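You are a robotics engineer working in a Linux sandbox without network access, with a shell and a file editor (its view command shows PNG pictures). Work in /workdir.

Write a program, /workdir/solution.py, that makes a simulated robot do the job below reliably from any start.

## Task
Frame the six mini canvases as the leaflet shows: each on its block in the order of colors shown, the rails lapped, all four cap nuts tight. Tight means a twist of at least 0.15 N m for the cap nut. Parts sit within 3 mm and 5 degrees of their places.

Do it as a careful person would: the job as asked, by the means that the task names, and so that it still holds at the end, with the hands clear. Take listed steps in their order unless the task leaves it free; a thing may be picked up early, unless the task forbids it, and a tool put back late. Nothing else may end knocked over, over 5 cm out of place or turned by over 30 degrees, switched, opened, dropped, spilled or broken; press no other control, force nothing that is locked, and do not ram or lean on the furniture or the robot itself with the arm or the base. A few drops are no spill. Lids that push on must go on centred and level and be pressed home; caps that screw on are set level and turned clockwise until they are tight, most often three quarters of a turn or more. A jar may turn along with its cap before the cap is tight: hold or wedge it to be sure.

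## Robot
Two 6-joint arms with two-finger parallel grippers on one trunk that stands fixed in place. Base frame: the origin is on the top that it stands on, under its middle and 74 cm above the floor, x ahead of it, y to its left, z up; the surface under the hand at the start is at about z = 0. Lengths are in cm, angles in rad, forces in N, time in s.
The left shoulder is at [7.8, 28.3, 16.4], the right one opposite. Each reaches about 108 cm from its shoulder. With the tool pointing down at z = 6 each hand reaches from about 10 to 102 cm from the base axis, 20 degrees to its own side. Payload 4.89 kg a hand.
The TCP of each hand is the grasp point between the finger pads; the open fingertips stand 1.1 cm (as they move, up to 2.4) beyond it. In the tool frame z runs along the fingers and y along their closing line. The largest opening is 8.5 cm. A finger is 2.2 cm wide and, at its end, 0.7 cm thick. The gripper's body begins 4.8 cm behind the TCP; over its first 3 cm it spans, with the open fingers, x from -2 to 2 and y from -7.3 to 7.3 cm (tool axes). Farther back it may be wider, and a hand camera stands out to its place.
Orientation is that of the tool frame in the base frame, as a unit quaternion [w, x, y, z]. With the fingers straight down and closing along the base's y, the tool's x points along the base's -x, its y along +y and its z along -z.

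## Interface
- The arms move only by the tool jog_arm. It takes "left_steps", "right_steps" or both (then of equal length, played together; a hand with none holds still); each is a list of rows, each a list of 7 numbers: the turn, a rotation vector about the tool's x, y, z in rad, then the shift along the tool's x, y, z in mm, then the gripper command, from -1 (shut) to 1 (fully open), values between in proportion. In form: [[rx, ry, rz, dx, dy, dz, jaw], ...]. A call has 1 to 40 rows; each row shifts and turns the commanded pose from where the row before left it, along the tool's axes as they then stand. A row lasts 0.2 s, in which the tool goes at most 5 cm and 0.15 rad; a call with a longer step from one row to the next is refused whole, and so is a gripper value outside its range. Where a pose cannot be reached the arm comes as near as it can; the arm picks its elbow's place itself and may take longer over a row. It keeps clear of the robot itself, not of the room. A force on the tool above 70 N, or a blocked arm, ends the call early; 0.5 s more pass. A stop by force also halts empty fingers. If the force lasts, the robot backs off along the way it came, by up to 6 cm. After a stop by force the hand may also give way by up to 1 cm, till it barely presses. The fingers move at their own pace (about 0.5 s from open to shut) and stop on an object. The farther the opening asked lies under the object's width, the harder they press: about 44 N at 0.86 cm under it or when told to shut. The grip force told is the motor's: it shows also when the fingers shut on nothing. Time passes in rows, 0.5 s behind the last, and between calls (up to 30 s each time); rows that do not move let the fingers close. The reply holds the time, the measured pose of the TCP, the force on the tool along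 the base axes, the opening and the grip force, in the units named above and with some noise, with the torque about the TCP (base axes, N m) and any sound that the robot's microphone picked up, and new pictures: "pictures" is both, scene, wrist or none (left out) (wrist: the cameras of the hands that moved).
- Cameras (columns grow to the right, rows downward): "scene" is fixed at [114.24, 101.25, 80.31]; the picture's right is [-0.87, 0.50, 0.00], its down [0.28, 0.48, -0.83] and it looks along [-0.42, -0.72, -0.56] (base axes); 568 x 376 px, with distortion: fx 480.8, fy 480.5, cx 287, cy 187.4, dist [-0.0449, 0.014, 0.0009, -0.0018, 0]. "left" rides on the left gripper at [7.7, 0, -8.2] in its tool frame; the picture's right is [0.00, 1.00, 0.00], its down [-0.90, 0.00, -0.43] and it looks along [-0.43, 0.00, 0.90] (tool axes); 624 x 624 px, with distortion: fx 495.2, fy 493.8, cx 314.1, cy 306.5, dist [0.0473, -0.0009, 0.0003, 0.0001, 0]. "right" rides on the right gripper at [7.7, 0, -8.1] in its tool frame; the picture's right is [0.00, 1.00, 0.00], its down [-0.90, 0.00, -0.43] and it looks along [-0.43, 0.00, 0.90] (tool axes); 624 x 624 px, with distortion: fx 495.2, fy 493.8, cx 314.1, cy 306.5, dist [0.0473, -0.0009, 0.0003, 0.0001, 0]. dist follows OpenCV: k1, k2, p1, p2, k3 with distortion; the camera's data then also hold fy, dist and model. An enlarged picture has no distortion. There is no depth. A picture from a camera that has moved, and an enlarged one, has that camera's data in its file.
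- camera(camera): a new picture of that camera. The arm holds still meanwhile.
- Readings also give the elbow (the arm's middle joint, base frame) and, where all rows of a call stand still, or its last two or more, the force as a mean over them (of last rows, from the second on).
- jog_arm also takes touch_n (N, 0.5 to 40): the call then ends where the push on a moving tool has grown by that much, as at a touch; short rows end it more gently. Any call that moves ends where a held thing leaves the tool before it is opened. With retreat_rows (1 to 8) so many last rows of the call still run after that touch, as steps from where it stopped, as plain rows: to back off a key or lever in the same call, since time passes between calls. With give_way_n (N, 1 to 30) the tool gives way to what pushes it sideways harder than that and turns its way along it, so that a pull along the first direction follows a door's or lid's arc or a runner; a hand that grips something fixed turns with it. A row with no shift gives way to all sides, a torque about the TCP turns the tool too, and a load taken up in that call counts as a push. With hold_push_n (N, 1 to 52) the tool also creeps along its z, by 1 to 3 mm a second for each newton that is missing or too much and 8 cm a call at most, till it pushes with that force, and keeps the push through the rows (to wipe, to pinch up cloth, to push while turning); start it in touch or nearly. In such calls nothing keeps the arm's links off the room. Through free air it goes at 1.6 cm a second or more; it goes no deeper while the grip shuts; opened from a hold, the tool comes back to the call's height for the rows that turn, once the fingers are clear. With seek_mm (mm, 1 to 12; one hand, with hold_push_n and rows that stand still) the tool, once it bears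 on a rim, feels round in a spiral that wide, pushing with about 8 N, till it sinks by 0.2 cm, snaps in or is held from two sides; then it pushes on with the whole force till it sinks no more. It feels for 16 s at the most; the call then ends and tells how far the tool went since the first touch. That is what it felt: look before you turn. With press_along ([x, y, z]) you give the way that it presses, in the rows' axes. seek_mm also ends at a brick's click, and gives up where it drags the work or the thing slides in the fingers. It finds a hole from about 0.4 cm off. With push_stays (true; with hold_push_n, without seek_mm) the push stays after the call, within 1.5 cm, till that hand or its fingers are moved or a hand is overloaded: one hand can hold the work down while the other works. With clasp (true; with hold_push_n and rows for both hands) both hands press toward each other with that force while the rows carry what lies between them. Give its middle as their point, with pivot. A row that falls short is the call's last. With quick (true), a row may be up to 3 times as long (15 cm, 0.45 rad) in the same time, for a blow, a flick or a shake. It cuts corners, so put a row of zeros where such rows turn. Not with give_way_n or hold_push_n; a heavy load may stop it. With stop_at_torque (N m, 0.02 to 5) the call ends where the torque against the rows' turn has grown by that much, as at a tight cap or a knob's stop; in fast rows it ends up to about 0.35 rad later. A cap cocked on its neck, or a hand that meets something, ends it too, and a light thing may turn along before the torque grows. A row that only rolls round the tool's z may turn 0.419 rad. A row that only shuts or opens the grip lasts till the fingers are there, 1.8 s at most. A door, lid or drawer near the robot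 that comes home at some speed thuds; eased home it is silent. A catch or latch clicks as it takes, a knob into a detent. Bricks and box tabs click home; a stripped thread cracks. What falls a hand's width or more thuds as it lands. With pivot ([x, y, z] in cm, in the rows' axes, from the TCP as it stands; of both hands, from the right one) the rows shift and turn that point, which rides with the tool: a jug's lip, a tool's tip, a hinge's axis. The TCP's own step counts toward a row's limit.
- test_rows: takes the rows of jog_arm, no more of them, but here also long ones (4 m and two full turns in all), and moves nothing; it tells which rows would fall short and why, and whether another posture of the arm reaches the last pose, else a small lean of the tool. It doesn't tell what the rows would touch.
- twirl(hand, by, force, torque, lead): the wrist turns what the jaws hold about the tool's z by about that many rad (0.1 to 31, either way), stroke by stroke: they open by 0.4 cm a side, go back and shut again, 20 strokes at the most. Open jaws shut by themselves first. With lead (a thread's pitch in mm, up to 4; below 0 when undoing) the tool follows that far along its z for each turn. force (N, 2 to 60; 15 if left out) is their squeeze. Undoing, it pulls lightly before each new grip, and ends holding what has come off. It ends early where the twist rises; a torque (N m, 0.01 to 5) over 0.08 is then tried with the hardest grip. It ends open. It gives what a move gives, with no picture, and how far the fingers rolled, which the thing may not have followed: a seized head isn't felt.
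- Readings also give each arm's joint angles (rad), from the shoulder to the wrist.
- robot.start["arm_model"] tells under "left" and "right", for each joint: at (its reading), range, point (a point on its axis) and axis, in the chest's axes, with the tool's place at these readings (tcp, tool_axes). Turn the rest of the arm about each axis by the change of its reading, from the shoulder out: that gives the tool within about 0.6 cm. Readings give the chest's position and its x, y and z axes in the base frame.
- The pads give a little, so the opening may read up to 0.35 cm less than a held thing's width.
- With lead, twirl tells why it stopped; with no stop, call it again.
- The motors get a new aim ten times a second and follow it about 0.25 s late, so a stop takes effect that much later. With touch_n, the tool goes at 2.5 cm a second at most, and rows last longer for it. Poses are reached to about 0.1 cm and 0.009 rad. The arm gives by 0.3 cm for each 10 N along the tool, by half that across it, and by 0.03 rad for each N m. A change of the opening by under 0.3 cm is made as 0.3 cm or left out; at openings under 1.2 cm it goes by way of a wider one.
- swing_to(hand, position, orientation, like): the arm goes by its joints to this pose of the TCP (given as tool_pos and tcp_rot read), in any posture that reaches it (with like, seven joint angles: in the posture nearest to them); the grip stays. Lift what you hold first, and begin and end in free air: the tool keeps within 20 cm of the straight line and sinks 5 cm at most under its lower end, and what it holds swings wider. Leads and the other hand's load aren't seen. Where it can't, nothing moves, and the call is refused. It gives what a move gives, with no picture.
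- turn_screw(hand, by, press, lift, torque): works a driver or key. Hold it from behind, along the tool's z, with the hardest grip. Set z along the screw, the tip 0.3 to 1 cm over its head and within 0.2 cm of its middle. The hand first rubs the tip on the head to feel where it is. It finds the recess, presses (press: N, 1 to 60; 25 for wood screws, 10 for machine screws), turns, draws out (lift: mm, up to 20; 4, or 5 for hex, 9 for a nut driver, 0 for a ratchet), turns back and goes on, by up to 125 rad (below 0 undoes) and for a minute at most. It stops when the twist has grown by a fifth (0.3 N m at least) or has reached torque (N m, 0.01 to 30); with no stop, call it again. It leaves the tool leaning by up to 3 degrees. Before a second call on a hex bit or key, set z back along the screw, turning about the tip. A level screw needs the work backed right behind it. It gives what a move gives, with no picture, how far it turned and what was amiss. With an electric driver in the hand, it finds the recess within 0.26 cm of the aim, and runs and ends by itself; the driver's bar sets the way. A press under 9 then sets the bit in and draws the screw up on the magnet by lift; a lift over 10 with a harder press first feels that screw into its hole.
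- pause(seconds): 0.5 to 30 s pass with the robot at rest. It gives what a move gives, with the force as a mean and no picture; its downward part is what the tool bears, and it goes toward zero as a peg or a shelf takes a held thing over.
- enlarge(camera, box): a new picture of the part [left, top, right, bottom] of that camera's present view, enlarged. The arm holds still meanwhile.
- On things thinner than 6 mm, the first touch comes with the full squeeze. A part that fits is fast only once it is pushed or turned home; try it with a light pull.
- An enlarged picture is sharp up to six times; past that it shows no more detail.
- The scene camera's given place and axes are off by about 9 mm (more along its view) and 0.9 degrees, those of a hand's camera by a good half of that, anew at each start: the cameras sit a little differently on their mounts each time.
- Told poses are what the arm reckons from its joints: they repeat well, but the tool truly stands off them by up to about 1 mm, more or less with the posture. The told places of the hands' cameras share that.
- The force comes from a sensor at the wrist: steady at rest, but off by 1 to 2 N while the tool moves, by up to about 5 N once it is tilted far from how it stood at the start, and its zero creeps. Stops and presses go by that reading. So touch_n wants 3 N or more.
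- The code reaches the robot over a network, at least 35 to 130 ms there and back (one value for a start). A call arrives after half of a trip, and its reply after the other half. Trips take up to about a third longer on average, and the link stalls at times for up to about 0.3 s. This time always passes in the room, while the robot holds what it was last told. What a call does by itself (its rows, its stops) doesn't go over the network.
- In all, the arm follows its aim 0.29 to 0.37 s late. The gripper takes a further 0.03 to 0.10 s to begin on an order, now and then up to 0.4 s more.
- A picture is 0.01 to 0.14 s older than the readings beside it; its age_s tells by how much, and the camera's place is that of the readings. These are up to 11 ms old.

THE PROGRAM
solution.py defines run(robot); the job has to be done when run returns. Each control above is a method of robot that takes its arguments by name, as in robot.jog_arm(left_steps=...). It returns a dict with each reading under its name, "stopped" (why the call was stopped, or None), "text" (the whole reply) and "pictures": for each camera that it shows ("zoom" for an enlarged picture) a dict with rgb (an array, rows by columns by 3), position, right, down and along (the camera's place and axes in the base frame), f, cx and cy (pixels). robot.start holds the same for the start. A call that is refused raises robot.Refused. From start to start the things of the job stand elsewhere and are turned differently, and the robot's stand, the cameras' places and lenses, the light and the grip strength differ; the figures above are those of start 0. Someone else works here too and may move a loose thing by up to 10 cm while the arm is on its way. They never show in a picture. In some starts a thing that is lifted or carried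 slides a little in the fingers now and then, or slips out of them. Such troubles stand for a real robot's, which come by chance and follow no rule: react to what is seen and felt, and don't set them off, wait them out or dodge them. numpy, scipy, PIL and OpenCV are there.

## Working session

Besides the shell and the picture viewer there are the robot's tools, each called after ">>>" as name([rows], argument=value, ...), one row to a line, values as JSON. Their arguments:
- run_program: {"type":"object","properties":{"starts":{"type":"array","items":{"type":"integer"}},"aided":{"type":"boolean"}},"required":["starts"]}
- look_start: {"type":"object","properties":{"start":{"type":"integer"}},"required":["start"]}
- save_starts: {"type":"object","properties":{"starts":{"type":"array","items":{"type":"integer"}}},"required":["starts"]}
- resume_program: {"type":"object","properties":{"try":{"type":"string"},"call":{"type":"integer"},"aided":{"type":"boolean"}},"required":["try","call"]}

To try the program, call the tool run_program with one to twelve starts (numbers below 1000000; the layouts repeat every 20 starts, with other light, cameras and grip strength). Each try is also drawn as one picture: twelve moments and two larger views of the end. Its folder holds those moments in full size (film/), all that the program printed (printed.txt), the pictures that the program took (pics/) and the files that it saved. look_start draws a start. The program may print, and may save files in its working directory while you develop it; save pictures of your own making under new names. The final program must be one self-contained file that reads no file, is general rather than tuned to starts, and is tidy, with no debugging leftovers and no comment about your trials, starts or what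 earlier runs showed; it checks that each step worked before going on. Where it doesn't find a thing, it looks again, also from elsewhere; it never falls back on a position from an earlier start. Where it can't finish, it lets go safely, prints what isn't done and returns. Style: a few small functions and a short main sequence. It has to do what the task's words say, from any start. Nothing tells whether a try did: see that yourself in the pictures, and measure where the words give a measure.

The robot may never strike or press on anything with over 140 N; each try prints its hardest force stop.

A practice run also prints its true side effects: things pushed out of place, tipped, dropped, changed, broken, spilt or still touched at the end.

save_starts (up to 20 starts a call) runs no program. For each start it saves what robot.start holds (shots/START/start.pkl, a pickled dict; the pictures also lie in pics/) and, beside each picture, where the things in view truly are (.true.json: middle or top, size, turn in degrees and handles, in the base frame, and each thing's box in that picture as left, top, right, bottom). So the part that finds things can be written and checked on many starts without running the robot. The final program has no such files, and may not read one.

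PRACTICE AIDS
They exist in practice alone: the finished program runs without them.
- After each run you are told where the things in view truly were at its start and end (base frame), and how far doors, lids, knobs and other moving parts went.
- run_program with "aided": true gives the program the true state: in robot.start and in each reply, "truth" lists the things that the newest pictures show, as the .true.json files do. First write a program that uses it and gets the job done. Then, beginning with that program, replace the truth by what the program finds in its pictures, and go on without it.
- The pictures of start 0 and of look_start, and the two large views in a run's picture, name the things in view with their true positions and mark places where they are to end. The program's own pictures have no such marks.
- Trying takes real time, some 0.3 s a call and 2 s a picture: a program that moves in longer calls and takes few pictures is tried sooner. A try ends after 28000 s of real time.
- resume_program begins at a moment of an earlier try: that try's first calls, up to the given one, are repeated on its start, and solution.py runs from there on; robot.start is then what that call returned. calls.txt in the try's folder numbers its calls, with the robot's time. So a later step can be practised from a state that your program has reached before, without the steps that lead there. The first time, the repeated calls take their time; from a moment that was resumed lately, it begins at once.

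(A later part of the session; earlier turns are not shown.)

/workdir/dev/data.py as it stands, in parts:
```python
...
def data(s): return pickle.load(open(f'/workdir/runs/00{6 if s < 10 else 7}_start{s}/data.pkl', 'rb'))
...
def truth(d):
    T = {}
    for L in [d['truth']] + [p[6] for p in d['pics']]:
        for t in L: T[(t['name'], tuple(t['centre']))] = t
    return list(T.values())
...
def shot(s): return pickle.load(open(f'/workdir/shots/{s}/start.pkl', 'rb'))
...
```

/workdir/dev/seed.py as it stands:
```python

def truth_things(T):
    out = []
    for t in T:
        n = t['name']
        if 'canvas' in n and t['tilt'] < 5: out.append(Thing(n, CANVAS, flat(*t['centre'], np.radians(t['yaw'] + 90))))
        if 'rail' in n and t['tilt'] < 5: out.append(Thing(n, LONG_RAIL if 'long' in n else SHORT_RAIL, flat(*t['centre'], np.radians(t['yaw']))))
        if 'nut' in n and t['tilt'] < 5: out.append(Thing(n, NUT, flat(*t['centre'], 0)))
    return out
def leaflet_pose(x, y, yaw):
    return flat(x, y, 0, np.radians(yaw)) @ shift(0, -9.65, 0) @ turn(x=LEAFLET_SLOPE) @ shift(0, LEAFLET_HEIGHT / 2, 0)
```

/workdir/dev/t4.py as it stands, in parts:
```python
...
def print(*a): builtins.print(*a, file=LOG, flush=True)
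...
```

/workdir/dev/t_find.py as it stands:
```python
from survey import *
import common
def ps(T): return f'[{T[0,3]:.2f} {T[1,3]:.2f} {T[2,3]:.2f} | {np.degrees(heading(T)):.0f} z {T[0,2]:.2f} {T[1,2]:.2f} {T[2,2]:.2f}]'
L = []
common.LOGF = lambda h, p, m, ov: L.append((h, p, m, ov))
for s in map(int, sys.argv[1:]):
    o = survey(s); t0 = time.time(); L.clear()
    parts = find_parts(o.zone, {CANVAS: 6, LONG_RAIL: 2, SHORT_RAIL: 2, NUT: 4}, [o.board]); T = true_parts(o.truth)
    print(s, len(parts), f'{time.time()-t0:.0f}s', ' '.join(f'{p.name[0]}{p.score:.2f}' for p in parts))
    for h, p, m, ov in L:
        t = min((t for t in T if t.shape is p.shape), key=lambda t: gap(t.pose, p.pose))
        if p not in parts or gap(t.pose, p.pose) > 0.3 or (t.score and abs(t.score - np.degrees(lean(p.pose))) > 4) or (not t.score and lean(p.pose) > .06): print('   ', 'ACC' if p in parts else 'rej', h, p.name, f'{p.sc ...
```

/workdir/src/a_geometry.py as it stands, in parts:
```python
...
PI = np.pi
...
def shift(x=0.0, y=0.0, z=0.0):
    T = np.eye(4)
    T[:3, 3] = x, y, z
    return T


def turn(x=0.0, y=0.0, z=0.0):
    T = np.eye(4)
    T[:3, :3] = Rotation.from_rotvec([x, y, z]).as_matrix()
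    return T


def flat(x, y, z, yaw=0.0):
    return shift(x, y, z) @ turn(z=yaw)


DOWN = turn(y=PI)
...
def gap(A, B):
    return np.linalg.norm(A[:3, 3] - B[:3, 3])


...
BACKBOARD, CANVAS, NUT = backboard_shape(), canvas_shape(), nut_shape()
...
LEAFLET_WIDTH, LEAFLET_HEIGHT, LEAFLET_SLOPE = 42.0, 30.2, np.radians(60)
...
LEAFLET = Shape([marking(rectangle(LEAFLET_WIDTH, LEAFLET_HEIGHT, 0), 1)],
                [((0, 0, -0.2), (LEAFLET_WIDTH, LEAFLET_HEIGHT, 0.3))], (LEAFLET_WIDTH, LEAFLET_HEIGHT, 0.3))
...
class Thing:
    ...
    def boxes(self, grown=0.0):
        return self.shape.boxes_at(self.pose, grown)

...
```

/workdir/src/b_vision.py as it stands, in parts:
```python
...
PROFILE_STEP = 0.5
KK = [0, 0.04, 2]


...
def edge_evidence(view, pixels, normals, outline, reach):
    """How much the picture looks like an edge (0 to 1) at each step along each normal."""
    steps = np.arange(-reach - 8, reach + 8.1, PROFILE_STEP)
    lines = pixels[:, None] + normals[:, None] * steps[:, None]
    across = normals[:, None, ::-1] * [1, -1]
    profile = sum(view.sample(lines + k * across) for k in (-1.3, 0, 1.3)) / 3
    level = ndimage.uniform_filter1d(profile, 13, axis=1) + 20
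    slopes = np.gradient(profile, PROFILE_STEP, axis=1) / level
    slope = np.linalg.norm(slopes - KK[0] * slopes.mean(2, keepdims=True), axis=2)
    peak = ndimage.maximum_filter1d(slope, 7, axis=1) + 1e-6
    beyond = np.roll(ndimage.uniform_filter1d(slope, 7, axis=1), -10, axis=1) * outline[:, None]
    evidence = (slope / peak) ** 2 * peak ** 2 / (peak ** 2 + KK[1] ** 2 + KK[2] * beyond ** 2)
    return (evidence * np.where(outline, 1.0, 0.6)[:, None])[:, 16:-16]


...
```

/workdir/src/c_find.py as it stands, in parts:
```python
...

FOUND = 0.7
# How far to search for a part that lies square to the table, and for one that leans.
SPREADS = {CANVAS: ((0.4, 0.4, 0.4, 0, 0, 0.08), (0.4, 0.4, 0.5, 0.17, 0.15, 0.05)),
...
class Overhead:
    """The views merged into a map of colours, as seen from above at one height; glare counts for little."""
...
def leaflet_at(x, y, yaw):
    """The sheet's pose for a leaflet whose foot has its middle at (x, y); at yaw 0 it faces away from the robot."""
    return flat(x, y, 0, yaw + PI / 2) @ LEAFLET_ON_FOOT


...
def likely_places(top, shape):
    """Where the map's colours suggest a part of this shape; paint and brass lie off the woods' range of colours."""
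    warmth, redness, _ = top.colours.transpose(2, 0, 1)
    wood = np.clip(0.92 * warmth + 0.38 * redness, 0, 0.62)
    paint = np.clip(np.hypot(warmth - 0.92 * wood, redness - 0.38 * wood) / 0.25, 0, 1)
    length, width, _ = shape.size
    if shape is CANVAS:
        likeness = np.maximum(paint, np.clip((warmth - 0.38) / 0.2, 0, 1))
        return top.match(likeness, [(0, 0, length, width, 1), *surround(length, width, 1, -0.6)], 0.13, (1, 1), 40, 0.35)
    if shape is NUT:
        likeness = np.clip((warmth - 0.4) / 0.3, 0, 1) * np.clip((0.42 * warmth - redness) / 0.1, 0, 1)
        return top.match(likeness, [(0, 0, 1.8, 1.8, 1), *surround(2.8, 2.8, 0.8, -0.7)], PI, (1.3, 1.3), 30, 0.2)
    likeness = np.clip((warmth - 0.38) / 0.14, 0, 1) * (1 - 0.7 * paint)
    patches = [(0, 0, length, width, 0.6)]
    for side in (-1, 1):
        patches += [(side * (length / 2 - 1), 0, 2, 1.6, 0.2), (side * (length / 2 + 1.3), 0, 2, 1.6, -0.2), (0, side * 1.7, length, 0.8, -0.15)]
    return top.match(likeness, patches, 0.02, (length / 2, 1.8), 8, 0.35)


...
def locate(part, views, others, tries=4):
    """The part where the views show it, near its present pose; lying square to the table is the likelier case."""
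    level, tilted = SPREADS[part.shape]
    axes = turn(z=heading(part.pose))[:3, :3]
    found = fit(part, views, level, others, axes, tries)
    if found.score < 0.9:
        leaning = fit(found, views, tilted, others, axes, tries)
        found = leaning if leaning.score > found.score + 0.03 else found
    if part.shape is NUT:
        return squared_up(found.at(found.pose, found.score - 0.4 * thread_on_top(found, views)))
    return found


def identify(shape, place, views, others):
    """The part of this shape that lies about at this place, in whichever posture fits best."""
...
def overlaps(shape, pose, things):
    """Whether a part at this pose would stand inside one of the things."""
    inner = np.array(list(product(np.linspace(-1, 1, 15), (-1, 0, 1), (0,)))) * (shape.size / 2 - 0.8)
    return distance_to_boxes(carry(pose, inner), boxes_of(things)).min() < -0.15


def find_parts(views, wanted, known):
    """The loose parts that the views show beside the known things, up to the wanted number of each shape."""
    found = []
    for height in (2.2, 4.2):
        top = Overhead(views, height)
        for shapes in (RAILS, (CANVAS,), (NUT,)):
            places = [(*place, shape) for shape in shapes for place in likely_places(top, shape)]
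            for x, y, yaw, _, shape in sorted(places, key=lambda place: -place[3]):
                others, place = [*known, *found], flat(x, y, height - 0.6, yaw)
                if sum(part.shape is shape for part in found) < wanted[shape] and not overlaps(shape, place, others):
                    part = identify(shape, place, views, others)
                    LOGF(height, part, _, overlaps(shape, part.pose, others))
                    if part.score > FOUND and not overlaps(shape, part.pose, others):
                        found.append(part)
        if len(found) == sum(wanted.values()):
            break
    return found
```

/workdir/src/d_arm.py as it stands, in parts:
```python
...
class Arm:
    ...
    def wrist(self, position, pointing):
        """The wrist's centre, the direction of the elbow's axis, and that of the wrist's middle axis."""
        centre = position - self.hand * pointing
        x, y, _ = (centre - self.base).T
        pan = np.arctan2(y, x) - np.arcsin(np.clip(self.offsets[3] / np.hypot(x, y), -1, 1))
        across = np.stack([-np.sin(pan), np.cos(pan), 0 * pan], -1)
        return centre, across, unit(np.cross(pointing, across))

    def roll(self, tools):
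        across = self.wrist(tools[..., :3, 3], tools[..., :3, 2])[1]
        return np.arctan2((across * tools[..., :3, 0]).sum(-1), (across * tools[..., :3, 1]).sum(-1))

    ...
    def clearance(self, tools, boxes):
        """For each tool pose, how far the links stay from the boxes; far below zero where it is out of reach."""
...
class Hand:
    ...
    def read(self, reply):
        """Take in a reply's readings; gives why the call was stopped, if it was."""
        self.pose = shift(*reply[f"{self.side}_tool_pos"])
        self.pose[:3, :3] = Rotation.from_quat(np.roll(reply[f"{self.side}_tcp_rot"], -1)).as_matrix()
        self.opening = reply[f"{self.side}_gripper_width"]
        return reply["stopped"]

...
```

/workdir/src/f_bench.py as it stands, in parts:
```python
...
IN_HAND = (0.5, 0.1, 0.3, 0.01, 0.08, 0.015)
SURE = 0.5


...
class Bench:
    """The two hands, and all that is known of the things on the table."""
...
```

```bash
cd /workdir && python3 - <<'EOF'
p='src/b_vision.py'; s=open(p).read()
s=s.replace("KK[0] * slopes","0.5 * slopes").replace("KK[1] ** 2 + KK[2] * beyond ** 2","0.025 ** 2 + 2 * beyond ** 2").replace("KK = [0, 0.04, 2]\n","")
s=s.replace('''    """How much the picture looks like an edge (0 to 1) at each step along each normal."""''','''    """How much the picture looks like an edge (0 to 1) at each step along each normal; mere shading counts less."""''')
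open(p,'w').write(s)
p='src/c_find.py'; s=open(p).read()
s=s.replace("found.score + 0.03","found.score + 0.045").replace("0.13, (1, 1), 40, 0.35)","0.13, (1, 1), 40, 0.4)")
s=s[:s.index('def find_parts')]+'''def find_parts(views, wanted, known):
    """The loose parts that the views show beside the known things, up to the wanted number of each shape."""
    found, doubtful = [], []

    def fits_in(shape, pose):
        return sum(part.shape is shape for part in found) < wanted[shape] and not overlaps(shape, pose, [*known, *found])

    for height in (2.2, 4.2):
        top = Overhead(views, height)
        for shapes in (RAILS, (CANVAS,), (NUT,)):
            places = [(*place, shape) for shape in shapes for place in likely_places(top, shape)]
            for x, y, yaw, _, shape in sorted(places, key=lambda place: -place[3]):
                place = flat(x, y, height - 0.6, yaw)
                if fits_in(shape, place) and sum(gap(part.pose, place) < 4 for part in doubtful) < 3:
                    part = identify(shape, place, views, [*known, *found])
                    LOGF(height, part, _, fits_in(shape, part.pose))
                    (found if part.score > SURE and fits_in(shape, part.pose) else doubtful).append(part)
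    for part in sorted(doubtful, key=lambda part: -part.score):
        if part.score > LIKELY and fits_in(part.shape, part.pose):
            found.append(part)
    return found
'''
s=s.replace("FOUND = 0.7\n","SURE, LIKELY = 0.75, 0.65\n")
open(p,'w').write(s)
p='src/f_bench.py'; s=open(p).read()
s=s.replace("SURE = 0.5\n","")
open(p,'w').write(s)
EOF
cd dev; export OMP_NUM_THREADS=1; (python3 t_find.py 20 21 22 23 24 25 26 27 28 29 > /tmp/a.txt 2>&1 & python3 t_find.py 30 31 32 33 34 35 36 37 38 39 > /tmp/b.txt 2>&1; wait); cat /tmp/a.txt /tmp/b.txt
```

```text
20 14 28s l0.86 s0.83 s0.84 l0.84 c0.88 c0.87 c0.89 c0.82 c0.88 c0.87 c0.94 c0.93 c0.93 c0.88
21 14 27s s0.78 l0.83 s0.85 l0.81 c0.88 c0.87 c0.86 c0.78 c0.88 c0.87 c0.93 c0.94 c0.93 c0.89
    rej 2.2 canvas 0.52 m 0.71 True [59.71 18.43 1.44 | 89 z 0.00 0.00 1.00] gap 1.40 tilt 0 0
22 14 30s l0.81 s0.82 s0.84 l0.86 c0.87 c0.87 c0.84 c0.77 c0.86 c0.83 c0.93 c0.94 c0.93 c0.87
23 14 23s s0.81 l0.89 s0.87 l0.87 c0.89 c0.88 c0.92 c0.82 c0.87 c0.88 c0.94 c0.95 c0.95 c0.92
24 14 25s s0.82 l0.83 s0.83 l0.82 c0.88 c0.87 c0.88 c0.84 c0.84 c0.85 c0.93 c0.94 c0.91 c0.93
25 14 33s s0.78 l0.84 s0.83 l0.85 c0.84 c0.86 c0.87 c0.77 c0.83 c0.84 c0.94 c0.94 c0.88 c0.90
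26 14 25s l0.78 l0.81 s0.83 s0.85 c0.85 c0.92 c0.89 c0.83 c0.85 c0.85 c0.94 c0.94 c0.93 c0.92
    ACC 2.2 canvas 0.92 m 0.87 True [44.95 45.54 1.23 | 136 z -0.00 0.00 1.00] gap 0.31 tilt 0 0
27 14 27s l0.85 l0.85 s0.85 s0.84 c0.79 c0.84 c0.91 c0.75 c0.83 c0.87 c0.93 c0.93 c0.93 c0.93
28 14 19s s0.90 l0.87 s0.84 l0.84 c0.90 c0.92 c0.86 c0.81 c0.87 c0.84 c0.94 c0.94 c0.95 c0.92
29 14 45s l0.83 l0.87 s0.83 s0.86 c0.80 c0.83 c0.83 c0.81 c0.86 c0.92 c0.92 c0.92 c0.86 c0.72
    rej 2.2 canvas 0.72 m 0.79 True [60.42 39.59 1.51 | 0 z 0.00 0.00 1.00] gap 0.12 tilt 0 0
    rej 2.2 canvas 0.53 m 0.67 True [65.78 22.51 1.38 | 164 z 0.00 0.00 1.00] gap 1.44 tilt 0 0
    rej 2.2 canvas 0.72 m 0.64 True [60.42 39.59 1.51 | 0 z 0.00 0.00 1.00] gap 0.12 tilt 0 0
    rej 4.2 canvas 0.76 m 0.82 False [60.31 31.11 1.55 | 180 z -0.02 0.05 1.00] gap 0.23 tilt 0 3
    rej 4.2 canvas 0.94 m 0.78 False [49.57 31.02 1.51 | -1 z 0.00 0.13 0.99] gap 0.07 tilt 0 8
    rej 4.2 canvas 0.90 m 0.77 False [49.56 39.55 1.67 | -1 z -0.11 -0.01 0.99] gap 0.19 tilt 0 6
    rej 4.2 canvas 0.93 m 0.73 False [49.41 39.57 1.54 | -0 z -0.00 -0.00 1.00] gap 0.12 tilt 0 0
    rej 4.2 canvas 0.58 m 0.71 False [64.76 22.54 1.57 | 174 z 0.53 -0.28 0.80] gap 0.86 tilt 0 37
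    rej 4.2 canvas 0.57 m 0.71 True [48.40 30.02 4.22 | 3 z 0.13 -0.13 0.98] gap 3.09 tilt 0 11
    rej 4.2 canvas 0.57 m 0.69 False [65.53 22.42 1.11 | 165 z 0.13 -0.03 0.99] gap 1.24 tilt 0 8
    rej 4.2 canvas 0.58 m 0.68 True [47.53 39.15 3.63 | 90 z -0.22 -0.12 0.97] gap 2.92 tilt 0 15
    rej 4.2 canvas 0.96 m 0.68 False [60.43 31.09 1.53 | 180 z 0.02 0.03 1.00] gap 0.12 tilt 0 2
    rej 4.2 canvas 0.58 m 0.67 True [48.11 30.77 7.15 | 88 z 0.12 0.10 0.99] gap 5.82 tilt 0 9
    rej 4.2 canvas 0.65 m 0.66 False [48.80 22.58 2.51 | -179 z -0.19 0.01 0.98] gap 1.23 tilt 0 11
    rej 4.2 canvas 0.83 m 0.66 False [49.49 22.57 1.49 | -1 z -0.00 0.01 1.00] gap 0.07 tilt 0 1
    rej 4.2 canvas 0.50 m 0.65 True [48.40 30.65 6.28 | 89 z 0.03 0.08 1.00] gap 4.91 tilt 0 5
    rej 4.2 canvas 0.70 m 0.64 False [64.90 22.04 -0.26 | 165 z 0.57 -0.16 0.80] gap 1.82 tilt 0 37
    rej 4.2 canvas 0.86 m 0.64 False [49.46 22.58 1.50 | 180 z 0.01 0.01 1.00] gap 0.09 tilt 0 1
    rej 4.2 canvas 0.77 m 0.63 False [60.09 30.81 0.55 | 3 z 0.27 -0.09 0.96] gap 1.05 tilt 0 16
    rej 4.2 canvas 0.60 m 0.62 False [64.00 21.92 2.23 | 20 z 0.62 -0.50 0.61] gap 0.96 tilt 0 53
    rej 4.2 canvas 0.84 m 0.60 False [64.40 21.81 1.64 | 75 z -0.00 0.00 1.00] gap 0.27 tilt 0 0
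    rej 4.2 canvas 0.43 m 0.59 True [65.53 -23.53 4.46 | 171 z -0.00 0.00 1.00] gap 45.34 tilt 0 0
    rej 4.2 canvas 0.44 m 0.59 True [65.51 -39.66 3.31 | 171 z -0.00 0.00 1.00] gap 61.39 tilt 0 0
30 14 28s l0.85 s0.80 s0.89 l0.88 c0.87 c0.84 c0.86 c0.87 c0.88 c0.93 c0.94 c0.94 c0.90 c0.79
    rej 2.2 canvas 0.75 m 0.81 True [55.54 39.62 1.51 | 0 z 0.00 0.00 1.00] gap 0.12 tilt 0 0
    rej 2.2 canvas 0.62 m 0.65 True [54.17 40.17 1.50 | 89 z -0.00 0.00 1.00] gap 1.49 tilt 0 0
    rej 2.2 canvas 0.75 m 0.64 True [55.54 39.62 1.51 | 0 z -0.00 0.00 1.00] gap 0.12 tilt 0 0
    rej 4.2 canvas 0.78 m 0.80 False [59.08 30.87 1.68 | 99 z 0.00 -0.00 1.00] gap 0.23 tilt 0 0
    ACC 4.2 canvas 0.79 m 0.76 True [43.98 39.33 3.25 | -1 z -0.07 -0.05 1.00] gap 1.84 tilt 0 5
31 14 26s s0.81 l0.83 s0.84 l0.84 c0.84 c0.88 c0.83 c0.81 c0.84 c0.82 c0.91 c0.90 c0.91 c0.89
32 14 47s l0.86 l0.86 s0.86 s0.84 c0.84 c0.81 c0.83 c0.90 c0.84 c0.85 c0.91 c0.75 c0.72 c0.70
    rej 2.2 canvas 0.55 m 0.59 True [54.12 40.20 1.40 | 90 z -0.00 0.00 1.00] gap 1.55 tilt 0 0
    rej 2.2 canvas 0.53 m 0.58 True [54.12 21.53 1.51 | 90 z 0.00 -0.00 1.00] gap 1.69 tilt 0 0
    rej 2.2 canvas 0.55 m 0.57 True [54.12 40.20 1.39 | 90 z 0.00 0.00 1.00] gap 1.55 tilt 0 0
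    rej 2.2 canvas 0.54 m 0.53 True [42.99 21.39 2.02 | 90 z 0.00 0.00 1.00] gap 1.94 tilt 0 0
    rej 2.2 canvas 0.74 m 0.52 True [44.48 22.52 1.39 | -180 z 0.00 0.00 1.00] gap 0.12 tilt 0 0
    rej 2.2 canvas 0.54 m 0.51 True [54.12 21.52 1.69 | 89 z -0.07 0.09 0.99] gap 1.70 tilt 0 6
    rej 4.2 canvas 0.79 m 0.74 False [44.44 39.65 1.10 | 3 z 0.32 -0.10 0.94] gap 0.43 tilt 0 20
    rej 4.2 canvas 0.94 m 0.73 False [55.46 31.03 1.44 | -180 z -0.01 0.15 0.99] gap 0.07 tilt 0 9
    rej 4.2 canvas 0.89 m 0.72 False [44.47 31.02 1.44 | 180 z -0.01 -0.02 1.00] gap 0.08 tilt 0 1
    rej 4.2 canvas 0.53 m 0.68 True [42.82 39.05 3.94 | 90 z -0.00 -0.00 1.00] gap 3.00 tilt 0 0
    rej 4.2 canvas 0.95 m 0.67 False [44.38 31.03 1.43 | -0 z 0.00 0.00 1.00] gap 0.14 tilt 0 0
    rej 4.2 canvas 0.80 m 0.65 False [44.45 39.63 1.18 | 2 z 0.31 -0.08 0.95] gap 0.35 tilt 0 19
    rej 4.2 canvas 0.62 m 0.64 True [42.58 30.82 7.27 | 90 z -0.05 0.09 0.99] gap 6.09 tilt 0 6
    rej 4.2 canvas 0.91 m 0.60 False [55.51 30.98 1.29 | 180 z 0.00 0.05 1.00] gap 0.21 tilt 0 3
    rej 4.2 canvas 0.39 m 0.59 False [66.91 -28.93 2.41 | 8 z 0.00 -0.00 1.00] gap 52.68 tilt 0 0
    rej 4.2 canvas 0.95 m 0.58 False [55.43 31.05 1.58 | -179 z -0.03 -0.08 1.00] gap 0.12 tilt 0 5
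    rej 4.2 canvas 0.62 m 0.56 True [43.77 30.80 7.26 | 89 z -0.05 0.05 1.00] gap 5.81 tilt 0 4
    rej 4.2 canvas 0.59 m 0.54 True [41.72 -38.40 3.95 | 1 z -0.00 0.00 1.00] gap 61.01 tilt 0 0
    rej 4.2 canvas 0.86 m 0.53 False [44.48 31.03 1.47 | -0 z 0.00 0.00 1.00] gap 0.05 tilt 0 0
    rej 4.2 canvas 0.45 m 0.53 False [67.38 -28.78 2.96 | -173 z 0.06 -0.20 0.98] gap 52.66 tilt 0 12
33 14 25s l0.86 l0.84 s0.86 s0.86 c0.82 c0.85 c0.81 c0.80 c0.85 c0.90 c0.94 c0.94 c0.93 c0.94
34 14 18s l0.87 s0.80 s0.83 l0.84 c0.88 c0.87 c0.88 c0.76 c0.84 c0.83 c0.94 c0.92 c0.93 c0.94
    ACC 2.2 cap nut 0.92 m 0.96 True [66.80 19.78 1.36 | 113 z 0.00 0.00 1.00] gap 0.36 tilt 0 0
35 14 27s l0.86 l0.88 s0.82 s0.91 c0.86 c0.87 c0.88 c0.83 c0.88 c0.85 c0.94 c0.93 c0.92 c0.92
36 14 31s s0.81 l0.87 l0.85 s0.86 c0.87 c0.87 c0.89 c0.85 c0.90 c0.84 c0.94 c0.94 c0.88 c0.92
37 14 35s l0.82 s0.84 l0.85 s0.86 c0.87 c0.89 c0.91 c0.83 c0.89 c0.89 c0.93 c0.87 c0.95 c0.91
    rej 2.2 canvas 0.62 m 0.69 True [45.18 18.68 1.33 | 8 z -0.00 0.00 1.00] gap 1.35 tilt 0 0
    rej 2.2 canvas 0.54 m 0.68 True [58.21 20.15 1.38 | 131 z -0.00 0.00 1.00] gap 1.52 tilt 0 0
    ACC 2.2 cap nut 0.91 m 0.88 True [66.84 18.18 0.92 | -93 z -0.03 -0.58 0.81] gap 0.38 tilt 33 35
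38 14 25s l0.80 l0.83 s0.81 s0.84 c0.83 c0.89 c0.86 c0.81 c0.83 c0.83 c0.93 c0.92 c0.93 c0.93
39 14 22s s0.89 l0.88 s0.87 l0.88 c0.90 c0.88 c0.87 c0.83 c0.85 c0.85 c0.94 c0.93 c0.90 c0.94
```

```bash
cd /workdir && python3 - <<'EOF'
p='src/c_find.py'; s=open(p).read()
s=s[:s.index('def find_parts')]+'''def find_parts(views, wanted, known):
    """The loose parts that the views show beside the known things, up to the wanted number of each shape."""
    found = []

    def fits_in(shape, pose):
        return sum(part.shape is shape for part in found) < wanted[shape] and not overlaps(shape, pose, [*known, *found])

    for height in (2.2, 4.2):
        top = Overhead(views, height)
        for shapes in (RAILS, (CANVAS,), (NUT,)):
            places, doubtful = [(*place, shape) for shape in shapes for place in likely_places(top, shape)], []
            for x, y, yaw, _, shape in sorted(places, key=lambda place: -place[3]):
                place = flat(x, y, height - 0.6, yaw)
                if fits_in(shape, place) and sum(gap(part.pose, place) < 4 for part in doubtful) < 3:
                    part = identify(shape, place, views, [*known, *found])
                    LOGF(height, part, _, fits_in(shape, part.pose))
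                    (found if part.score > SURE and fits_in(shape, part.pose) else doubtful).append(part)
            for part in sorted(doubtful, key=lambda part: -part.score):
                if part.score > LIKELY and fits_in(part.shape, part.pose):
                    found.append(part)
    return found
'''
open(p,'w').write(s)
EOF
ls runs | tail -30 | tr '\n' ' '; cat runs/016_start34/log.txt | cut -c1-420 | head -60; cat dev/e3.py
```

```text
007_start18 007_start19 008_start1 009_start1 010_start14 011_start14 012_start14 013_start14 014_start14 015_start34 016_start34 017_start24 017_start38 018_start20 018_start21 018_start22 018_start23 018_start25 018_start26 018_start27 018_start28 018_start29 019_start30 019_start31 019_start32 019_start33 019_start35 019_start36 019_start37 019_start39 pick nut left 0.92 [63.67 24.30 1.77 | 2.52 z 0.003 0.004 1.00] moved [-0.032  0.102  0.169] [-0.004  0.003  0.044] view 0 w 2.10 3.20
  flat 0.92 [63.67 24.30 1.77 | 2.52 z -0.000 0.000 1.00]
  at False [ 0.058 -0.    -0.011] [-0.004 -0.004 -0.   ]
  shut 2.0 40.9 [0.2, 0.0, 0.4]
  held 0.96 [ 0.101  0.026 -0.16 ] [0.006 0.001 0.009] [-0.15 0.03 2.21 | 179.47 z -0.005 -0.002 -1.00] view 1
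  board 0.90 [54.76 0.08 -0.02 | -172.92 z -0.001 -0.004 1.00]
  stud 0.86 [ 0.049 -0.006 -4.231]
  above [ 0.009 -0.031  0.015] [-0.002 -0.    -0.005]
  down True [ 0.009 -0.01  -0.565] [-0.002 -0.    -0.005] [-0.1, -0.4, 0.6] [0.09, 0.03, -0.01] 2.0
  twirl [-0.012  0.043 -0.215] [-0.003 -0.004  2.794] {'stopped': None, 'time': 459.0, 'left_wrist_force': [-0.3, -0.5, 0.0], 'left_mean force': [-0.19, -0.53, -0.06], 'left_ft_torque': [0.06, -0.07, -0.03], 'left_gripper_width': 3.12, 'right_mean force': [0.37, 0.33, 0.25], 'fingers rolled': 18.5, 'strokes': 7} -2.674
time: 459.0 ; left_tool_pos: [65.9, 11.76, 6.57] ; left_tcp_rot: [0.001, 0.995, 0.1, 0.004] ; left_wrist_force: [-0.3, -0.5, 0.0] ; left_mean force: [-0.19, -0.53, -0.06] ; left_ft_torque: [0.06, -0.07, -0.03] ; left_gripper_width: 3.12 ; left_gripper_force: 0.1 ; left_joint angles: [0.267, 0.567, 0.0, 1.587, 2.162
  twirl [0.048 0.094 0.105] [0.    0.001 2.796] {'stopped': None, 'time': 530.4, 'left_wrist_force': [0.0, -0.5, 0.2], 'left_mean force': [-0.52, -0.48, 0.02], 'left_ft_torque': [0.04, 0.0, -0.02], 'left_gripper_width': 3.12, 'right_mean force': [0.47, 0.35, 0.07], 'fingers rolled': 18.85, 'strokes': 7} -2.676
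  twirl [0.063 0.122 0.105] [ 0.003 -0.001  0.241] {'stopped': 'the twist at the wrist rose to the torque asked for', 'time': 550.6, 'left_wrist_force': [0.1, -0.9, -0.2], 'left_mean force': [-0.05, -0.66, -0.13], 'left_ft_torque': [0.09, -0.01, -0.01], 'left_gripper_width': 3.12, 'right_mean force': [0.43, 0.22, 0.08], 'fingers rolled': 0.314, 'strokes': 2} -0.124
  check 0.90 [-0.286  0.129  0.187] [-0.019  0.065 -0.105] view 6 t 553.9
pick nut left 0.91 [66.63 19.72 1.61 | 0.54 z 0.006 -0.004 1.00] moved [0.034 0.117 0.007] [0.004 0.006 0.009] view 7 w 2.10 3.20
  flat 0.91 [66.63 19.72 1.63 | 0.54 z -0.000 0.000 1.00]
  at False [ 0.006 -0.056  0.029] [-0.002 -0.    -0.001]
  shut 2.05 40.5 [0.3, -0.4, 0.2]
  held 0.96 [ 0.004 -0.028 -0.02 ] [-0.009  0.008  0.008] [-0.01 0.03 2.04 | 179.58 z -0.008 0.011 -1.00] view 8
  board 0.87 [54.88 0.41 0.03 | -173.64 z -0.001 0.002 1.00]
  stud 0.89 [ 0.031 -0.014 -4.197]
  above [-0.004  0.016 -0.027] [-0.001 -0.004  0.005]
  down True [-0.023  0.016 -0.537] [ 0.001 -0.006  0.005] [0.0, -0.7, 0.9] [0.08, -0.02, 0.0] 2.0
  twirl [ 0.05   0.069 -0.227] [-0.004 -0.028  2.797] {'stopped': None, 'time': 638.8, 'left_wrist_force': [-0.2, -0.4, 0.1], 'left_mean force': [-0.09, -0.43, 0.16], 'left_ft_torque': [0.06, -0.02, -0.02], 'left_gripper_width': 3.12, 'right_mean force': [0.5, 0.3, 0.0], 'fingers rolled': 18.5, 'strokes': 7} -2.71
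time: 638.8 ; left_tool_pos: [68.49, -8.29, 6.42] ; left_tcp_rot: [0.007, 0.999, -0.038, 0.006] ; left_wrist_force: [-0.2, -0.4, 0.1] ; left_mean force: [-0.09, -0.43, 0.16] ; left_ft_torque: [0.06, -0.02, -0.02] ; left_gripper_width: 3.12 ; left_gripper_force: 0.2 ; left_joint angles: [0.508, 0.852, 0.0, 1.084, 1.
  twirl [ 0.074  0.069 -0.057] [ 0.007 -0.042  2.797] {'stopped': None, 'time': 698.5, 'left_wrist_force': [0.2, -0.6, -0.1], 'left_mean force': [0.03, -0.61, 0.07], 'left_ft_torque': [0.06, 0.02, -0.01], 'left_gripper_width': 3.12, 'right_mean force': [0.57, 0.35, -0.12], 'fingers rolled': 15.708, 'strokes': 6} -2.712
  twirl [-0.042  0.054 -0.006] [ 0.024 -0.006  0.158] {'stopped': 'the twist at the wrist rose to the torque asked for', 'time': 730.7, 'left_wrist_force': [-0.3, -0.9, -0.2], 'left_mean force': [-0.17, -0.66, -0.24], 'left_ft_torque': [0.13, -0.05, -0.02], 'left_gripper_width': 3.12, 'right_mean force': [0.62, 0.43, -0.07], 'fingers rolled': 3.526, 'strokes': 4} -0.073
  check 0.90 [0.058 0.074 0.022] [ 0.039 -0.003  0.027] view 13 t 734.4
pick nut left 0.92 [61.92 19.31 1.65 | 1.55 z 0.006 -0.000 1.00] moved [0.018 0.11  0.052] [0.    0.006 0.027] view 14 w 2.10 3.20
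  flat 0.92 [61.93 19.31 1.63 | 1.55 z 0.000 0.000 1.00]
  at False [-0.016 -0.025  0.029] [-0.002  0.002  0.002]
  shut 2.08 40.8 [0.3, -0.7, 0.0]
  held 0.89 [ 0.061  0.055 -0.105] [0.006 0.007 0.002] [-0.03 0.10 2.10 | 164.80 z -0.006 -0.002 -1.00] view 15
  board 0.82 [55.02 0.30 -0.14 | -171.71 z -0.019 -0.013 1.00]
  stud 0.92 [-0.053  0.031 -3.942]
  above [0.051 0.001 0.013] [-0.003 -0.002  0.   ]
  down True [ 0.034  0.017 -0.867] [-0.003  0.    -0.002] [0.2, -1.1, 0.5] [0.06, -0.06, -0.04] 2.08
  twirl [ 0.056  0.006 -0.707] [-0.013  0.006 -0.286] {'stopped': None, 'time': 788.7, 'left_wrist_force': [-0.2, -0.8, 0.0], 'left_mean force': [-0.05, -0.86, -0.15], 'left_ft_torque': [0.11, -0.04, -0.03], 'left_gripper_width': 3.12, 'right_mean force': [0.93, 0.54, -0.25], 'fingers rolled': 6.004, 'strokes': 4} 0.405
time: 788.7 ; left_tool_pos: [40.77, 8.47, 6.61] ; left_tcp_rot: [0.01, 0.048, 0.999, 0.012] ; left_wrist_force: [-0.2, -0.8, 0.0] ; left_mean force: [-0.05, -0.86, -0.15] ; left_ft_torque: [0.11, -0.04, -0.03] ; left_gripper_width: 3.12 ; left_gripper_force: 0.1 ; left_joint angles: [0.501, 0.197, 0.0, 2.145, 2.34
  twirl [ 0.054  0.049 -0.606] [-0.003  0.008  2.567] {'stopped': None, 'time': 807.7, 'left_wrist_force': [-0.4, -0.5, 0.3], 'left_mean force': [-0.54, -0.19, 0.15], 'left_ft_torque': [0.05, -0.06, -0.04], 'left_gripper_width': 3.12, 'right_mean force': [0.89, 0.55, -0.33], 'fingers rolled': 6.004, 'strokes': 3} -2.45
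  twirl [ 0.052 -0.016 -0.507] [-0.006 -0.     2.289] {'stopped': None, 'time': 834.7, 'left_wrist_force': [0.4, -0.9, -0.1], 'left_mean force': [-0.36, -0.54, -0.13], 'left_ft_torque': [0.11, 0.03, 0.0], 'left_gripper_width': 3.12, 'right_mean force': [0.98, 0.66, -0.33], 'fingers rolled': 6.004, 'strokes': 3} -2.175
  twirl [ 0.126 -0.004 -0.329] [-0.015 -0.011  2.006] {'stopped': None, 'time': 861.6, 'left_wrist_force': [-0.3, -0.7, 0.1], 'left_mean force': [-0.29, -1.02, -0.02], 'left_ft_torque': [0.08, -0.05, -0.01], 'left_gripper_width': 3.12, 'right_mean force': [1.07, 0.49, -0.35], 'fingers rolled': 6.004, 'strokes': 3} -1.89
  check 0.88 [-0.539 -0.364 -0.442] [-0.062  0.101 -0.119] view 21 t 865.2
pick nut left 0.86 [62.00 41.51 1.60 | 4.89 z 0.009 0.001 1.00] moved [0.001 0.113 0.005] [-0.     0.009  0.085] view 22 w 2.10 3.20
  flat 0.86 [62.01 41.52 1.58 | 4.89 z -0.000 0.000 1.00]
  at False [-0.008  0.064  0.012] [-0.003 -0.007 -0.003]
  shut 2.08 40.4 [-0.3, -0.7, 0.4]
Traceback (most recent call last):
  File "solution.py", line 938, in run
    try: main(robot)
         ~~~~^^^^^^^
  File "solution.py", line 954, in main
    tool = lower(b, grip, seat)
  File "solution.py", line 858, in lower
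    tool = line_up(bench, grip, seat)
  File "solution.py", line 840, in line_up
    view = bench.look(hand, shift(*level[:2], -HANDLING[shape].sight[2]) @ tool)
  File "solution.py", line 791, in look
    self.travel(hand, pose)
    ~~~~~~~~~~~^^^^^^^^^^^^

def run(robot):
    try: main(robot)
    except Exception: log(traceback.format_exc())
    save()
def main(robot):
    b = Bench(robot); L, R = b.left, b.right
    R.camera.offset = nudged(np.eye(4), np.array([0.166,-0.285,-0.649,0.004,0.005,-0.01])); L.camera.offset = nudged(np.eye(4), np.array([0.044,-0.151,-1.445,-0.003,0.004,0.006]))
    b.leaflet = Thing('leaflet', LEAFLET, leaflet_pose(23.3, -1.9, 87))
    b.board = Thing('backboard', BACKBOARD, flat(54.74, 0.03, 0, np.radians(-172.9)))
    b.seated = [Thing('c', CANVAS, flat(*p, CANVAS_SEAT, PI / 2)) for p in BLOCKS] + [Thing('l', LONG_RAIL, flat(0, s * STUD_Y, 2.4, 0)) for s in (1, -1)] + [Thing('s', SHORT_RAIL, flat(s * STUD_X, 0, 2.4, PI / 2)) for s in (1, -1)]
    b.loose = [Thing('nut', NUT, flat(*c, 1.6)) for c in ([63.7, 24.2], [66.6, 19.6], [61.9, 19.2], [62.0, 41.4])]
    TAG[0] = 'work'
    for k, (x, y) in enumerate(STUDS):
        seat = flat(x, y, 4.1); part = b.loose[0]
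        grip, goal = best_move(grips(part, b.hands, b.others(part), b.leaflet), lambda g: seat_goals(g, b.board.pose @ seat), b.fixed(), b.leaflet)
        seat = inv(b.board.pose) @ goal; h = grip.hand
        grip = pick(b, grip)
        tool = lower(b, grip, seat)
        h.look()
        for j in range(4):
            h.read(robot.twirl(hand=h.side, by=(20, 31, 6, 12)[k], force=15, torque=0.22, lead=1.0))
            log('  twirl', err(h.pose, tool), {k: v for k, v in h.reply.items() if (k not in robot.start or k in ('time', 'stopped', h.side + '_gripper_width', h.side + '_ft_torque', h.side + '_wrist_force')) and k != 'truth'}, h.reply[h.side + '_joint angles'][-1])
            if j == 0: log(h.reply['text'][:300].replace('\n', ' ; '))
            h.look()
            if h.reply['stopped']: break
        let_go(grip); check(b, grip, seat)
    b.park(L); b.park(R)
```

```bash
cd /workdir/dev && cat t_plan.py | head -40; grep -n "aside\|leaflet\|Setback\|get there" ../runs/018_start2[01]/log.txt ../runs/018_start2[01]/printed.txt | cut -c1-220 | head -30; sed -n 1,200p ../runs/018_start21/calls.txt | tail -32 | cut -c1-200
```

```text
from common import *
exec(open('/workdir/dev/seed.py').read())
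class Rb: start = shot(14)
b = Bench(Rb); T = data(14)['truth']
b.leaflet = Thing('leaflet', LEAFLET, leaflet_pose(23.3, -1.9, 87))
B = [t for t in T if 'backb' in t['name']][0]
b.board = Thing('backboard', BACKBOARD, flat(*B['centre'][:2], 0, np.radians(B['yaw']))); b.loose = truth_things(T)
jobs = [(c, flat(*BLOCKS[i], CANVAS_SEAT, PI / 2)) for c, i in (('orange', 2), ('pink', 1), ('purple', 0), ('blue', 5), ('teal', 4), ('yellow', 3))]
jobs += [('long', flat(0, s * STUD_Y, 2.4, 0)) for s in (1, -1)] + [('short', flat(s * STUD_X, 0, 2.4, PI / 2)) for s in (1, -1)]
jobs += [('nut', flat(x, y, 4.1)) for x, y in STUDS]
for name, seat in jobs:
    part = [p for p in b.loose if name in p.name][0]; t0 = time.time()
    G = grips(part, b.hands, b.others(part), b.leaflet)
    m = best_move(G, lambda g: seat_goals(g, b.board.pose @ seat), b.fixed(), b.leaflet)
    if m is None: print(name, len(G), None)
    else:
        g, goal = m; print(name, len(G), g.hand.side, f'{g.cost:.2f}', g.hold[:3, 3], g.hold[:3, 2], g.opening, g.hand.arm.roll(g.tool), g.hand.arm.roll(goal @ g.hold), f'{time.time()-t0:.1f}')
    b.loose.remove(part); b.seated.append(part.at(seat))
../runs/018_start20/log.txt:1:leaflet 0.91 [22.92 4.85 0.00 | 100.59 z 0.000 -0.000 1.00]
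../runs/018_start21/log.txt:1:leaflet 0.95 [20.33 6.15 0.00 | 87.98 z 0.000 0.000 1.00]
../runs/018_start21/log.txt:5:  leaflet held 0.27 [3.0, 0.2, 4.0] [-0.1, 0.24, -0.07]
../runs/018_start21/log.txt:6:  leaflet up 0.27 [2.3, 0.0, -2.2] [-0.12, 0.39, 0.0]
../runs/018_start21/log.txt:7:  leaflet down True [ 0.03  -0.092 -0.16 ] [ 0.006 -0.    -0.   ]
../runs/018_start21/log.txt:13:    TAG[0] = 'aside'; move_leaflet(b, leaflet_at(20.5, -8, 0))
../runs/018_start21/log.txt:15:  File "solution.py", line 856, in move_leaflet
../runs/018_start21/log.txt:19:    raise Setback(f"the {self.side} hand did not get there: {stopped}")
../runs/018_start21/log.txt:20:<run_path>.Setback: the right hand did not get there: stopped in row 3 (right hand): the arm was blocked (forearm on something outside); the commanded pose is now the measured one
36 52.7 s jog_arm
37 52.7 s camera
38 55.7 s jog_arm
39 55.8 s camera
40 59.1 s jog_arm
41 59.2 s camera
42 60.6 s jog_arm
43 60.6 s camera
44 66.2 s jog_arm
45 69.6 s jog_arm
46 69.7 s camera
47 73.0 s jog_arm
48 73.1 s camera
49 74.5 s jog_arm
50 74.5 s camera
51 77.5 s jog_arm
52 77.5 s camera
53 80.7 s jog_arm
54 80.8 s camera
55 82.1 s jog_arm
56 82.2 s camera
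57 85.2 s jog_arm
58 89.8 s jog_arm
59 93.9 s jog_arm
60 95.1 s jog_arm
61 97.7 s jog_arm
62 99.0 s jog_arm
63 100.0 s jog_arm
64 102.7 s jog_arm
65 104.1 s jog_arm
66 105.3 s jog_arm
67 106.3 s jog_arm
```

```bash
cd /workdir/dev && cat > t_leaf.py <<'EOF'
from survey import *
class Rb: start = shot(1)
b = Bench(Rb)
def elbow(arm, tools):
    centre, across, middle = arm.wrist(tools[:, :3, 3], tools[:, :3, 2])
    wrist_2 = centre - arm.link * middle
    span = wrist_2 - arm.offsets[3] * across - arm.base
    reach = np.linalg.norm(span, axis=1, keepdims=True)
    along = (arm.upper ** 2 - arm.fore ** 2 + reach ** 2) / (2 * reach)
    e = (along * span + np.sqrt(np.maximum(arm.upper ** 2 - along ** 2, 0)) * np.cross(span, across)) / reach
    return (arm.base + e + arm.offsets[1] * across)[0], (arm.base + e + arm.offsets[2] * across)[0], centre[0], wrist_2[0]
for h in b.hands:
    print(h.side, h.arm.base, h.arm.offsets, h.arm.upper, h.arm.fore, h.arm.link, h.arm.hand)
    for x in (19, 25):
      for y in (-10, -8, -4, 0, 4, 8, 11):
        edge = shift(0, LEAFLET_HEIGHT / 2 - 0.6, -0.15) @ turn(x=PI / 2)
        L = leaflet_at(x, y, 0)
        hold = min((edge, edge @ turn(z=PI)), key=lambda hold: abs(h.arm.roll(L @ hold)))
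        for name, T in (('grip', L @ hold), ('up', shift(z=6) @ L @ hold), ('back', L @ hold @ shift(z=-11))):
            if name == 'up' or (x == 19 and y in (-8, 11)): print(' ', x, y, name, T[:3, 3].round(0), *[v.round(0) for v in elbow(h.arm, T[None])], f'{h.arm.roll(T):.2f}', h.arm.clearance(T[None], b_ := Thing('l', LEAFLET, L).boxes()))
    print('park', *[v.round(0) for v in elbow(h.arm, (flat(42, h.sign * 42, 32) @ DOWN)[None])])
for s in range(20): print(s, [(t['centre'], t['yaw']) for t in truth(data(s)) if t['name'] in ('leaflet', 'frame backboard')])
EOF
python3 t_leaf.py
```

```text
right [  5.99 -42.01  16.39] [13.802  0.7    0.702 13.403] 42.50027916398396 39.20070966250037 10.007774748432794 24.213499000000002
  19 -10 up [ 14. -10.  32.] [ -0. -61.  54.] [ -0. -61.  54.] [  2. -10.  53.] [ -1. -19.  51.] -0.33 [8.476]
  19 -8 grip [14. -8. 26.] [  1. -57.  56.] [  1. -57.  56.] [ 2. -8. 47.] [ -1. -18.  45.] -0.31 [3.2]
  19 -8 up [14. -8. 32.] [  1. -59.  55.] [  1. -59.  55.] [ 2. -8. 53.] [ -1. -18.  51.] -0.31 [8.476]
  19 -8 back [ 8. -8. 35.] [  4. -58.  56.] [  4. -58.  56.] [-4. -8. 56.] [ -5. -18.  56.] -0.12 [14.2]
  19 -4 up [14. -4. 32.] [  2. -54.  57.] [  2. -54.  57.] [ 2. -4. 53.] [ -1. -14.  51.] -0.28 [8.476]
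  19 0 up [14.  0. 32.] [  3. -50.  58.] [  3. -50.  58.] [ 2.  0. 53.] [ -1. -10.  52.] -0.25 [8.476]
  19 4 up [14.  4. 32.] [  4. -46.  59.] [  4. -46.  59.] [ 2.  4. 53.] [-0. -6. 52.] -0.23 [8.476]
  19 8 up [14.  8. 32.] [  5. -42.  59.] [  5. -42.  59.] [ 2.  8. 53.] [-0. -2. 52.] -0.21 [8.476]
  19 11 grip [14. 11. 26.] [  6. -38.  59.] [  6. -38.  59.] [ 2. 11. 47.] [-0.  1. 46.] -0.20 [3.2]
  19 11 up [14. 11. 32.] [  6. -39.  59.] [  6. -39.  59.] [ 2. 11. 53.] [-0.  1. 52.] -0.20 [8.476]
  19 11 back [ 8. 11. 35.] [  6. -39.  59.] [  5. -39.  59.] [-4. 11. 56.] [-5.  1. 56.] -0.08 [14.2]
  25 -10 up [ 20. -10.  32.] [ -4. -59.  54.] [ -4. -59.  54.] [  8. -10.  53.] [  3. -19.  50.] -0.54 [8.476]
  25 -8 up [20. -8. 32.] [ -2. -57.  55.] [ -2. -57.  55.] [ 8. -8. 53.] [  3. -17.  50.] -0.51 [8.476]
  25 -4 up [20. -4. 32.] [  0. -54.  57.] [  0. -54.  57.] [ 8. -4. 53.] [  4. -13.  51.] -0.46 [8.476]
  25 0 up [20.  0. 32.] [  2. -50.  58.] [  2. -50.  58.] [ 8.  0. 53.] [ 4. -9. 51.] -0.41 [8.476]
  25 4 up [20.  4. 32.] [  4. -46.  59.] [  4. -46.  59.] [ 8.  4. 53.] [ 4. -5. 51.] -0.38 [8.476]
  25 8 up [20.  8. 32.] [  5. -42.  59.] [  5. -42.  59.] [ 8.  8. 53.] [ 5. -1. 51.] -0.35 [8.476]
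  25 11 up [20. 11. 32.] [  6. -39.  59.] [  6. -39.  59.] [ 8. 11. 53.] [ 5.  2. 51.] -0.33 [8.476]
park [ -8. -35.  56.] [ -8. -35.  56.] [ 42. -42.  56.] [ 33. -38.  56.]
left [ 5.99 41.99 16.39] [-13.802  -0.701  -0.7   -13.4  ] 42.49968250520943 39.19712427844277 9.996061304774193 24.202926
  19 -10 up [ 14. -10.  32.] [ 6. 40. 59.] [ 6. 40. 59.] [  2. -10.  53.] [-0. -0. 52.] 0.20 [8.476]
  19 -8 grip [14. -8. 26.] [ 6. 40. 59.] [ 6. 40. 59.] [ 2. -8. 47.] [-0.  2. 46.] 0.21 [3.2]
  19 -8 up [14. -8. 32.] [ 5. 42. 59.] [ 5. 42. 59.] [ 2. -8. 53.] [-0.  2. 52.] 0.21 [8.476]
  19 -8 back [ 8. -8. 35.] [ 5. 42. 59.] [ 5. 42. 59.] [-4. -8. 56.] [-5.  2. 56.] 0.08 [14.2]
  19 -4 up [14. -4. 32.] [ 4. 46. 59.] [ 4. 46. 59.] [ 2. -4. 53.] [-0.  6. 52.] 0.23 [8.476]
  19 0 up [14.  0. 32.] [ 3. 50. 58.] [ 3. 50. 58.] [ 2.  0. 53.] [-1. 10. 52.] 0.25 [8.476]
  19 4 up [14.  4. 32.] [ 2. 54. 57.] [ 2. 54. 57.] [ 2.  4. 53.] [-1. 14. 51.] 0.28 [8.476]
  19 8 up [14.  8. 32.] [ 1. 58. 55.] [ 1. 58. 55.] [ 2.  8. 53.] [-1. 18. 51.] 0.31 [8.476]
  19 11 grip [14. 11. 26.] [-1. 61. 54.] [-1. 61. 54.] [ 2. 11. 47.] [-1. 20. 45.] 0.35 [3.2]
  19 11 up [14. 11. 32.] [-1. 62. 54.] [-1. 62. 54.] [ 2. 11. 53.] [-1. 20. 51.] 0.35 [8.476]
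  19 11 back [ 8. 11. 35.] [ 3. 61. 54.] [ 3. 61. 54.] [-4. 11. 56.] [-5. 21. 56.] 0.13 [14.2]
  25 -10 up [ 20. -10.  32.] [ 6. 40. 59.] [ 6. 40. 59.] [  8. -10.  53.] [ 5. -1. 51.] 0.33 [8.476]
  25 -8 up [20. -8. 32.] [ 5. 42. 59.] [ 5. 42. 59.] [ 8. -8. 53.] [ 5.  1. 51.] 0.35 [8.476]
  25 -4 up [20. -4. 32.] [ 4. 46. 59.] [ 4. 46. 59.] [ 8. -4. 53.] [ 4.  5. 51.] 0.38 [8.476]
  25 0 up [20.  0. 32.] [ 2. 50. 58.] [ 2. 50. 58.] [ 8.  0. 53.] [ 4.  9. 51.] 0.41 [8.476]
  25 4 up [20.  4. 32.] [ 0. 54. 57.] [ 0. 54. 57.] [ 8.  4. 53.] [ 4. 13. 51.] 0.46 [8.476]
  25 8 up [20.  8. 32.] [-2. 57. 55.] [-2. 57. 55.] [ 8.  8. 53.] [ 3. 17. 50.] 0.51 [8.476]
  25 11 up [20. 11. 32.] [-5. 60. 54.] [-5. 60. 54.] [ 8. 11. 53.] [ 3. 19. 50.] 0.56 [8.476]
park [-8. 35. 56.] [-8. 35. 56.] [42. 42. 56.] [33. 38. 56.]
0 [([56.8, 1.0, 2.2], -174.0)]
1 [([50.2, 0.6, 2.2], -12.0), ([20.5, 6.7, 13.3], 88.0), ([20.8, 2.7, 13.3], 90.0)]
2 [([58.5, 0.1, 2.2], 77.0)]
3 [([47.6, 3.5, 2.2], 90.0), ([22.7, 0.2, 13.3], 95.0)]
4 [([50.2, 0.1, 2.2], 92.0), ([25.4, 10.0, 13.3], 90.0)]
5 [([53.9, -4.0, 2.2], 1.0), ([25.8, -2.3, 13.3], 91.0)]
6 [([52.7, 5.9, 2.2], -158.0), ([22.5, -2.2, 13.3], 86.0)]
7 [([65.9, 3.9, 2.2], -91.0)]
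8 [([55.7, -0.2, 2.2], 89.0)]
9 [([59.2, 1.0, 2.2], 17.0)]
10 [([54.7, 1.4, 2.2], 92.0)]
11 [([56.6, 0.2, 2.2], -103.0)]
12 [([51.1, 1.0, 2.2], 78.0), ([19.9, -4.7, 13.3], 98.0)]
13 [([55.2, 5.2, 2.2], 92.0), ([24.6, 6.3, 13.3], 105.0), ([25.4, 6.2, 13.3], 103.0), ([26.0, 5.7, 13.3], 103.0)]
14 [([54.7, -0.1, 2.2], -173.0), ([23.3, -1.9, 13.3], 87.0)]
15 [([50.4, 1.2, 2.2], 91.0), ([24.5, 0.3, 13.3], 88.0)]
16 [([49.0, -0.4, 2.2], -83.0), ([21.3, 1.2, 13.3], 98.0)]
17 [([50.3, -0.7, 2.2], 88.0), ([21.1, -3.4, 13.3], 87.0)]
18 [([54.7, 4.1, 2.2], 93.0), ([23.4, 12.6, 13.3], 88.0)]
19 [([46.8, 2.7, 2.2], 93.0), ([21.8, -2.8, 13.3], 89.0)]
```

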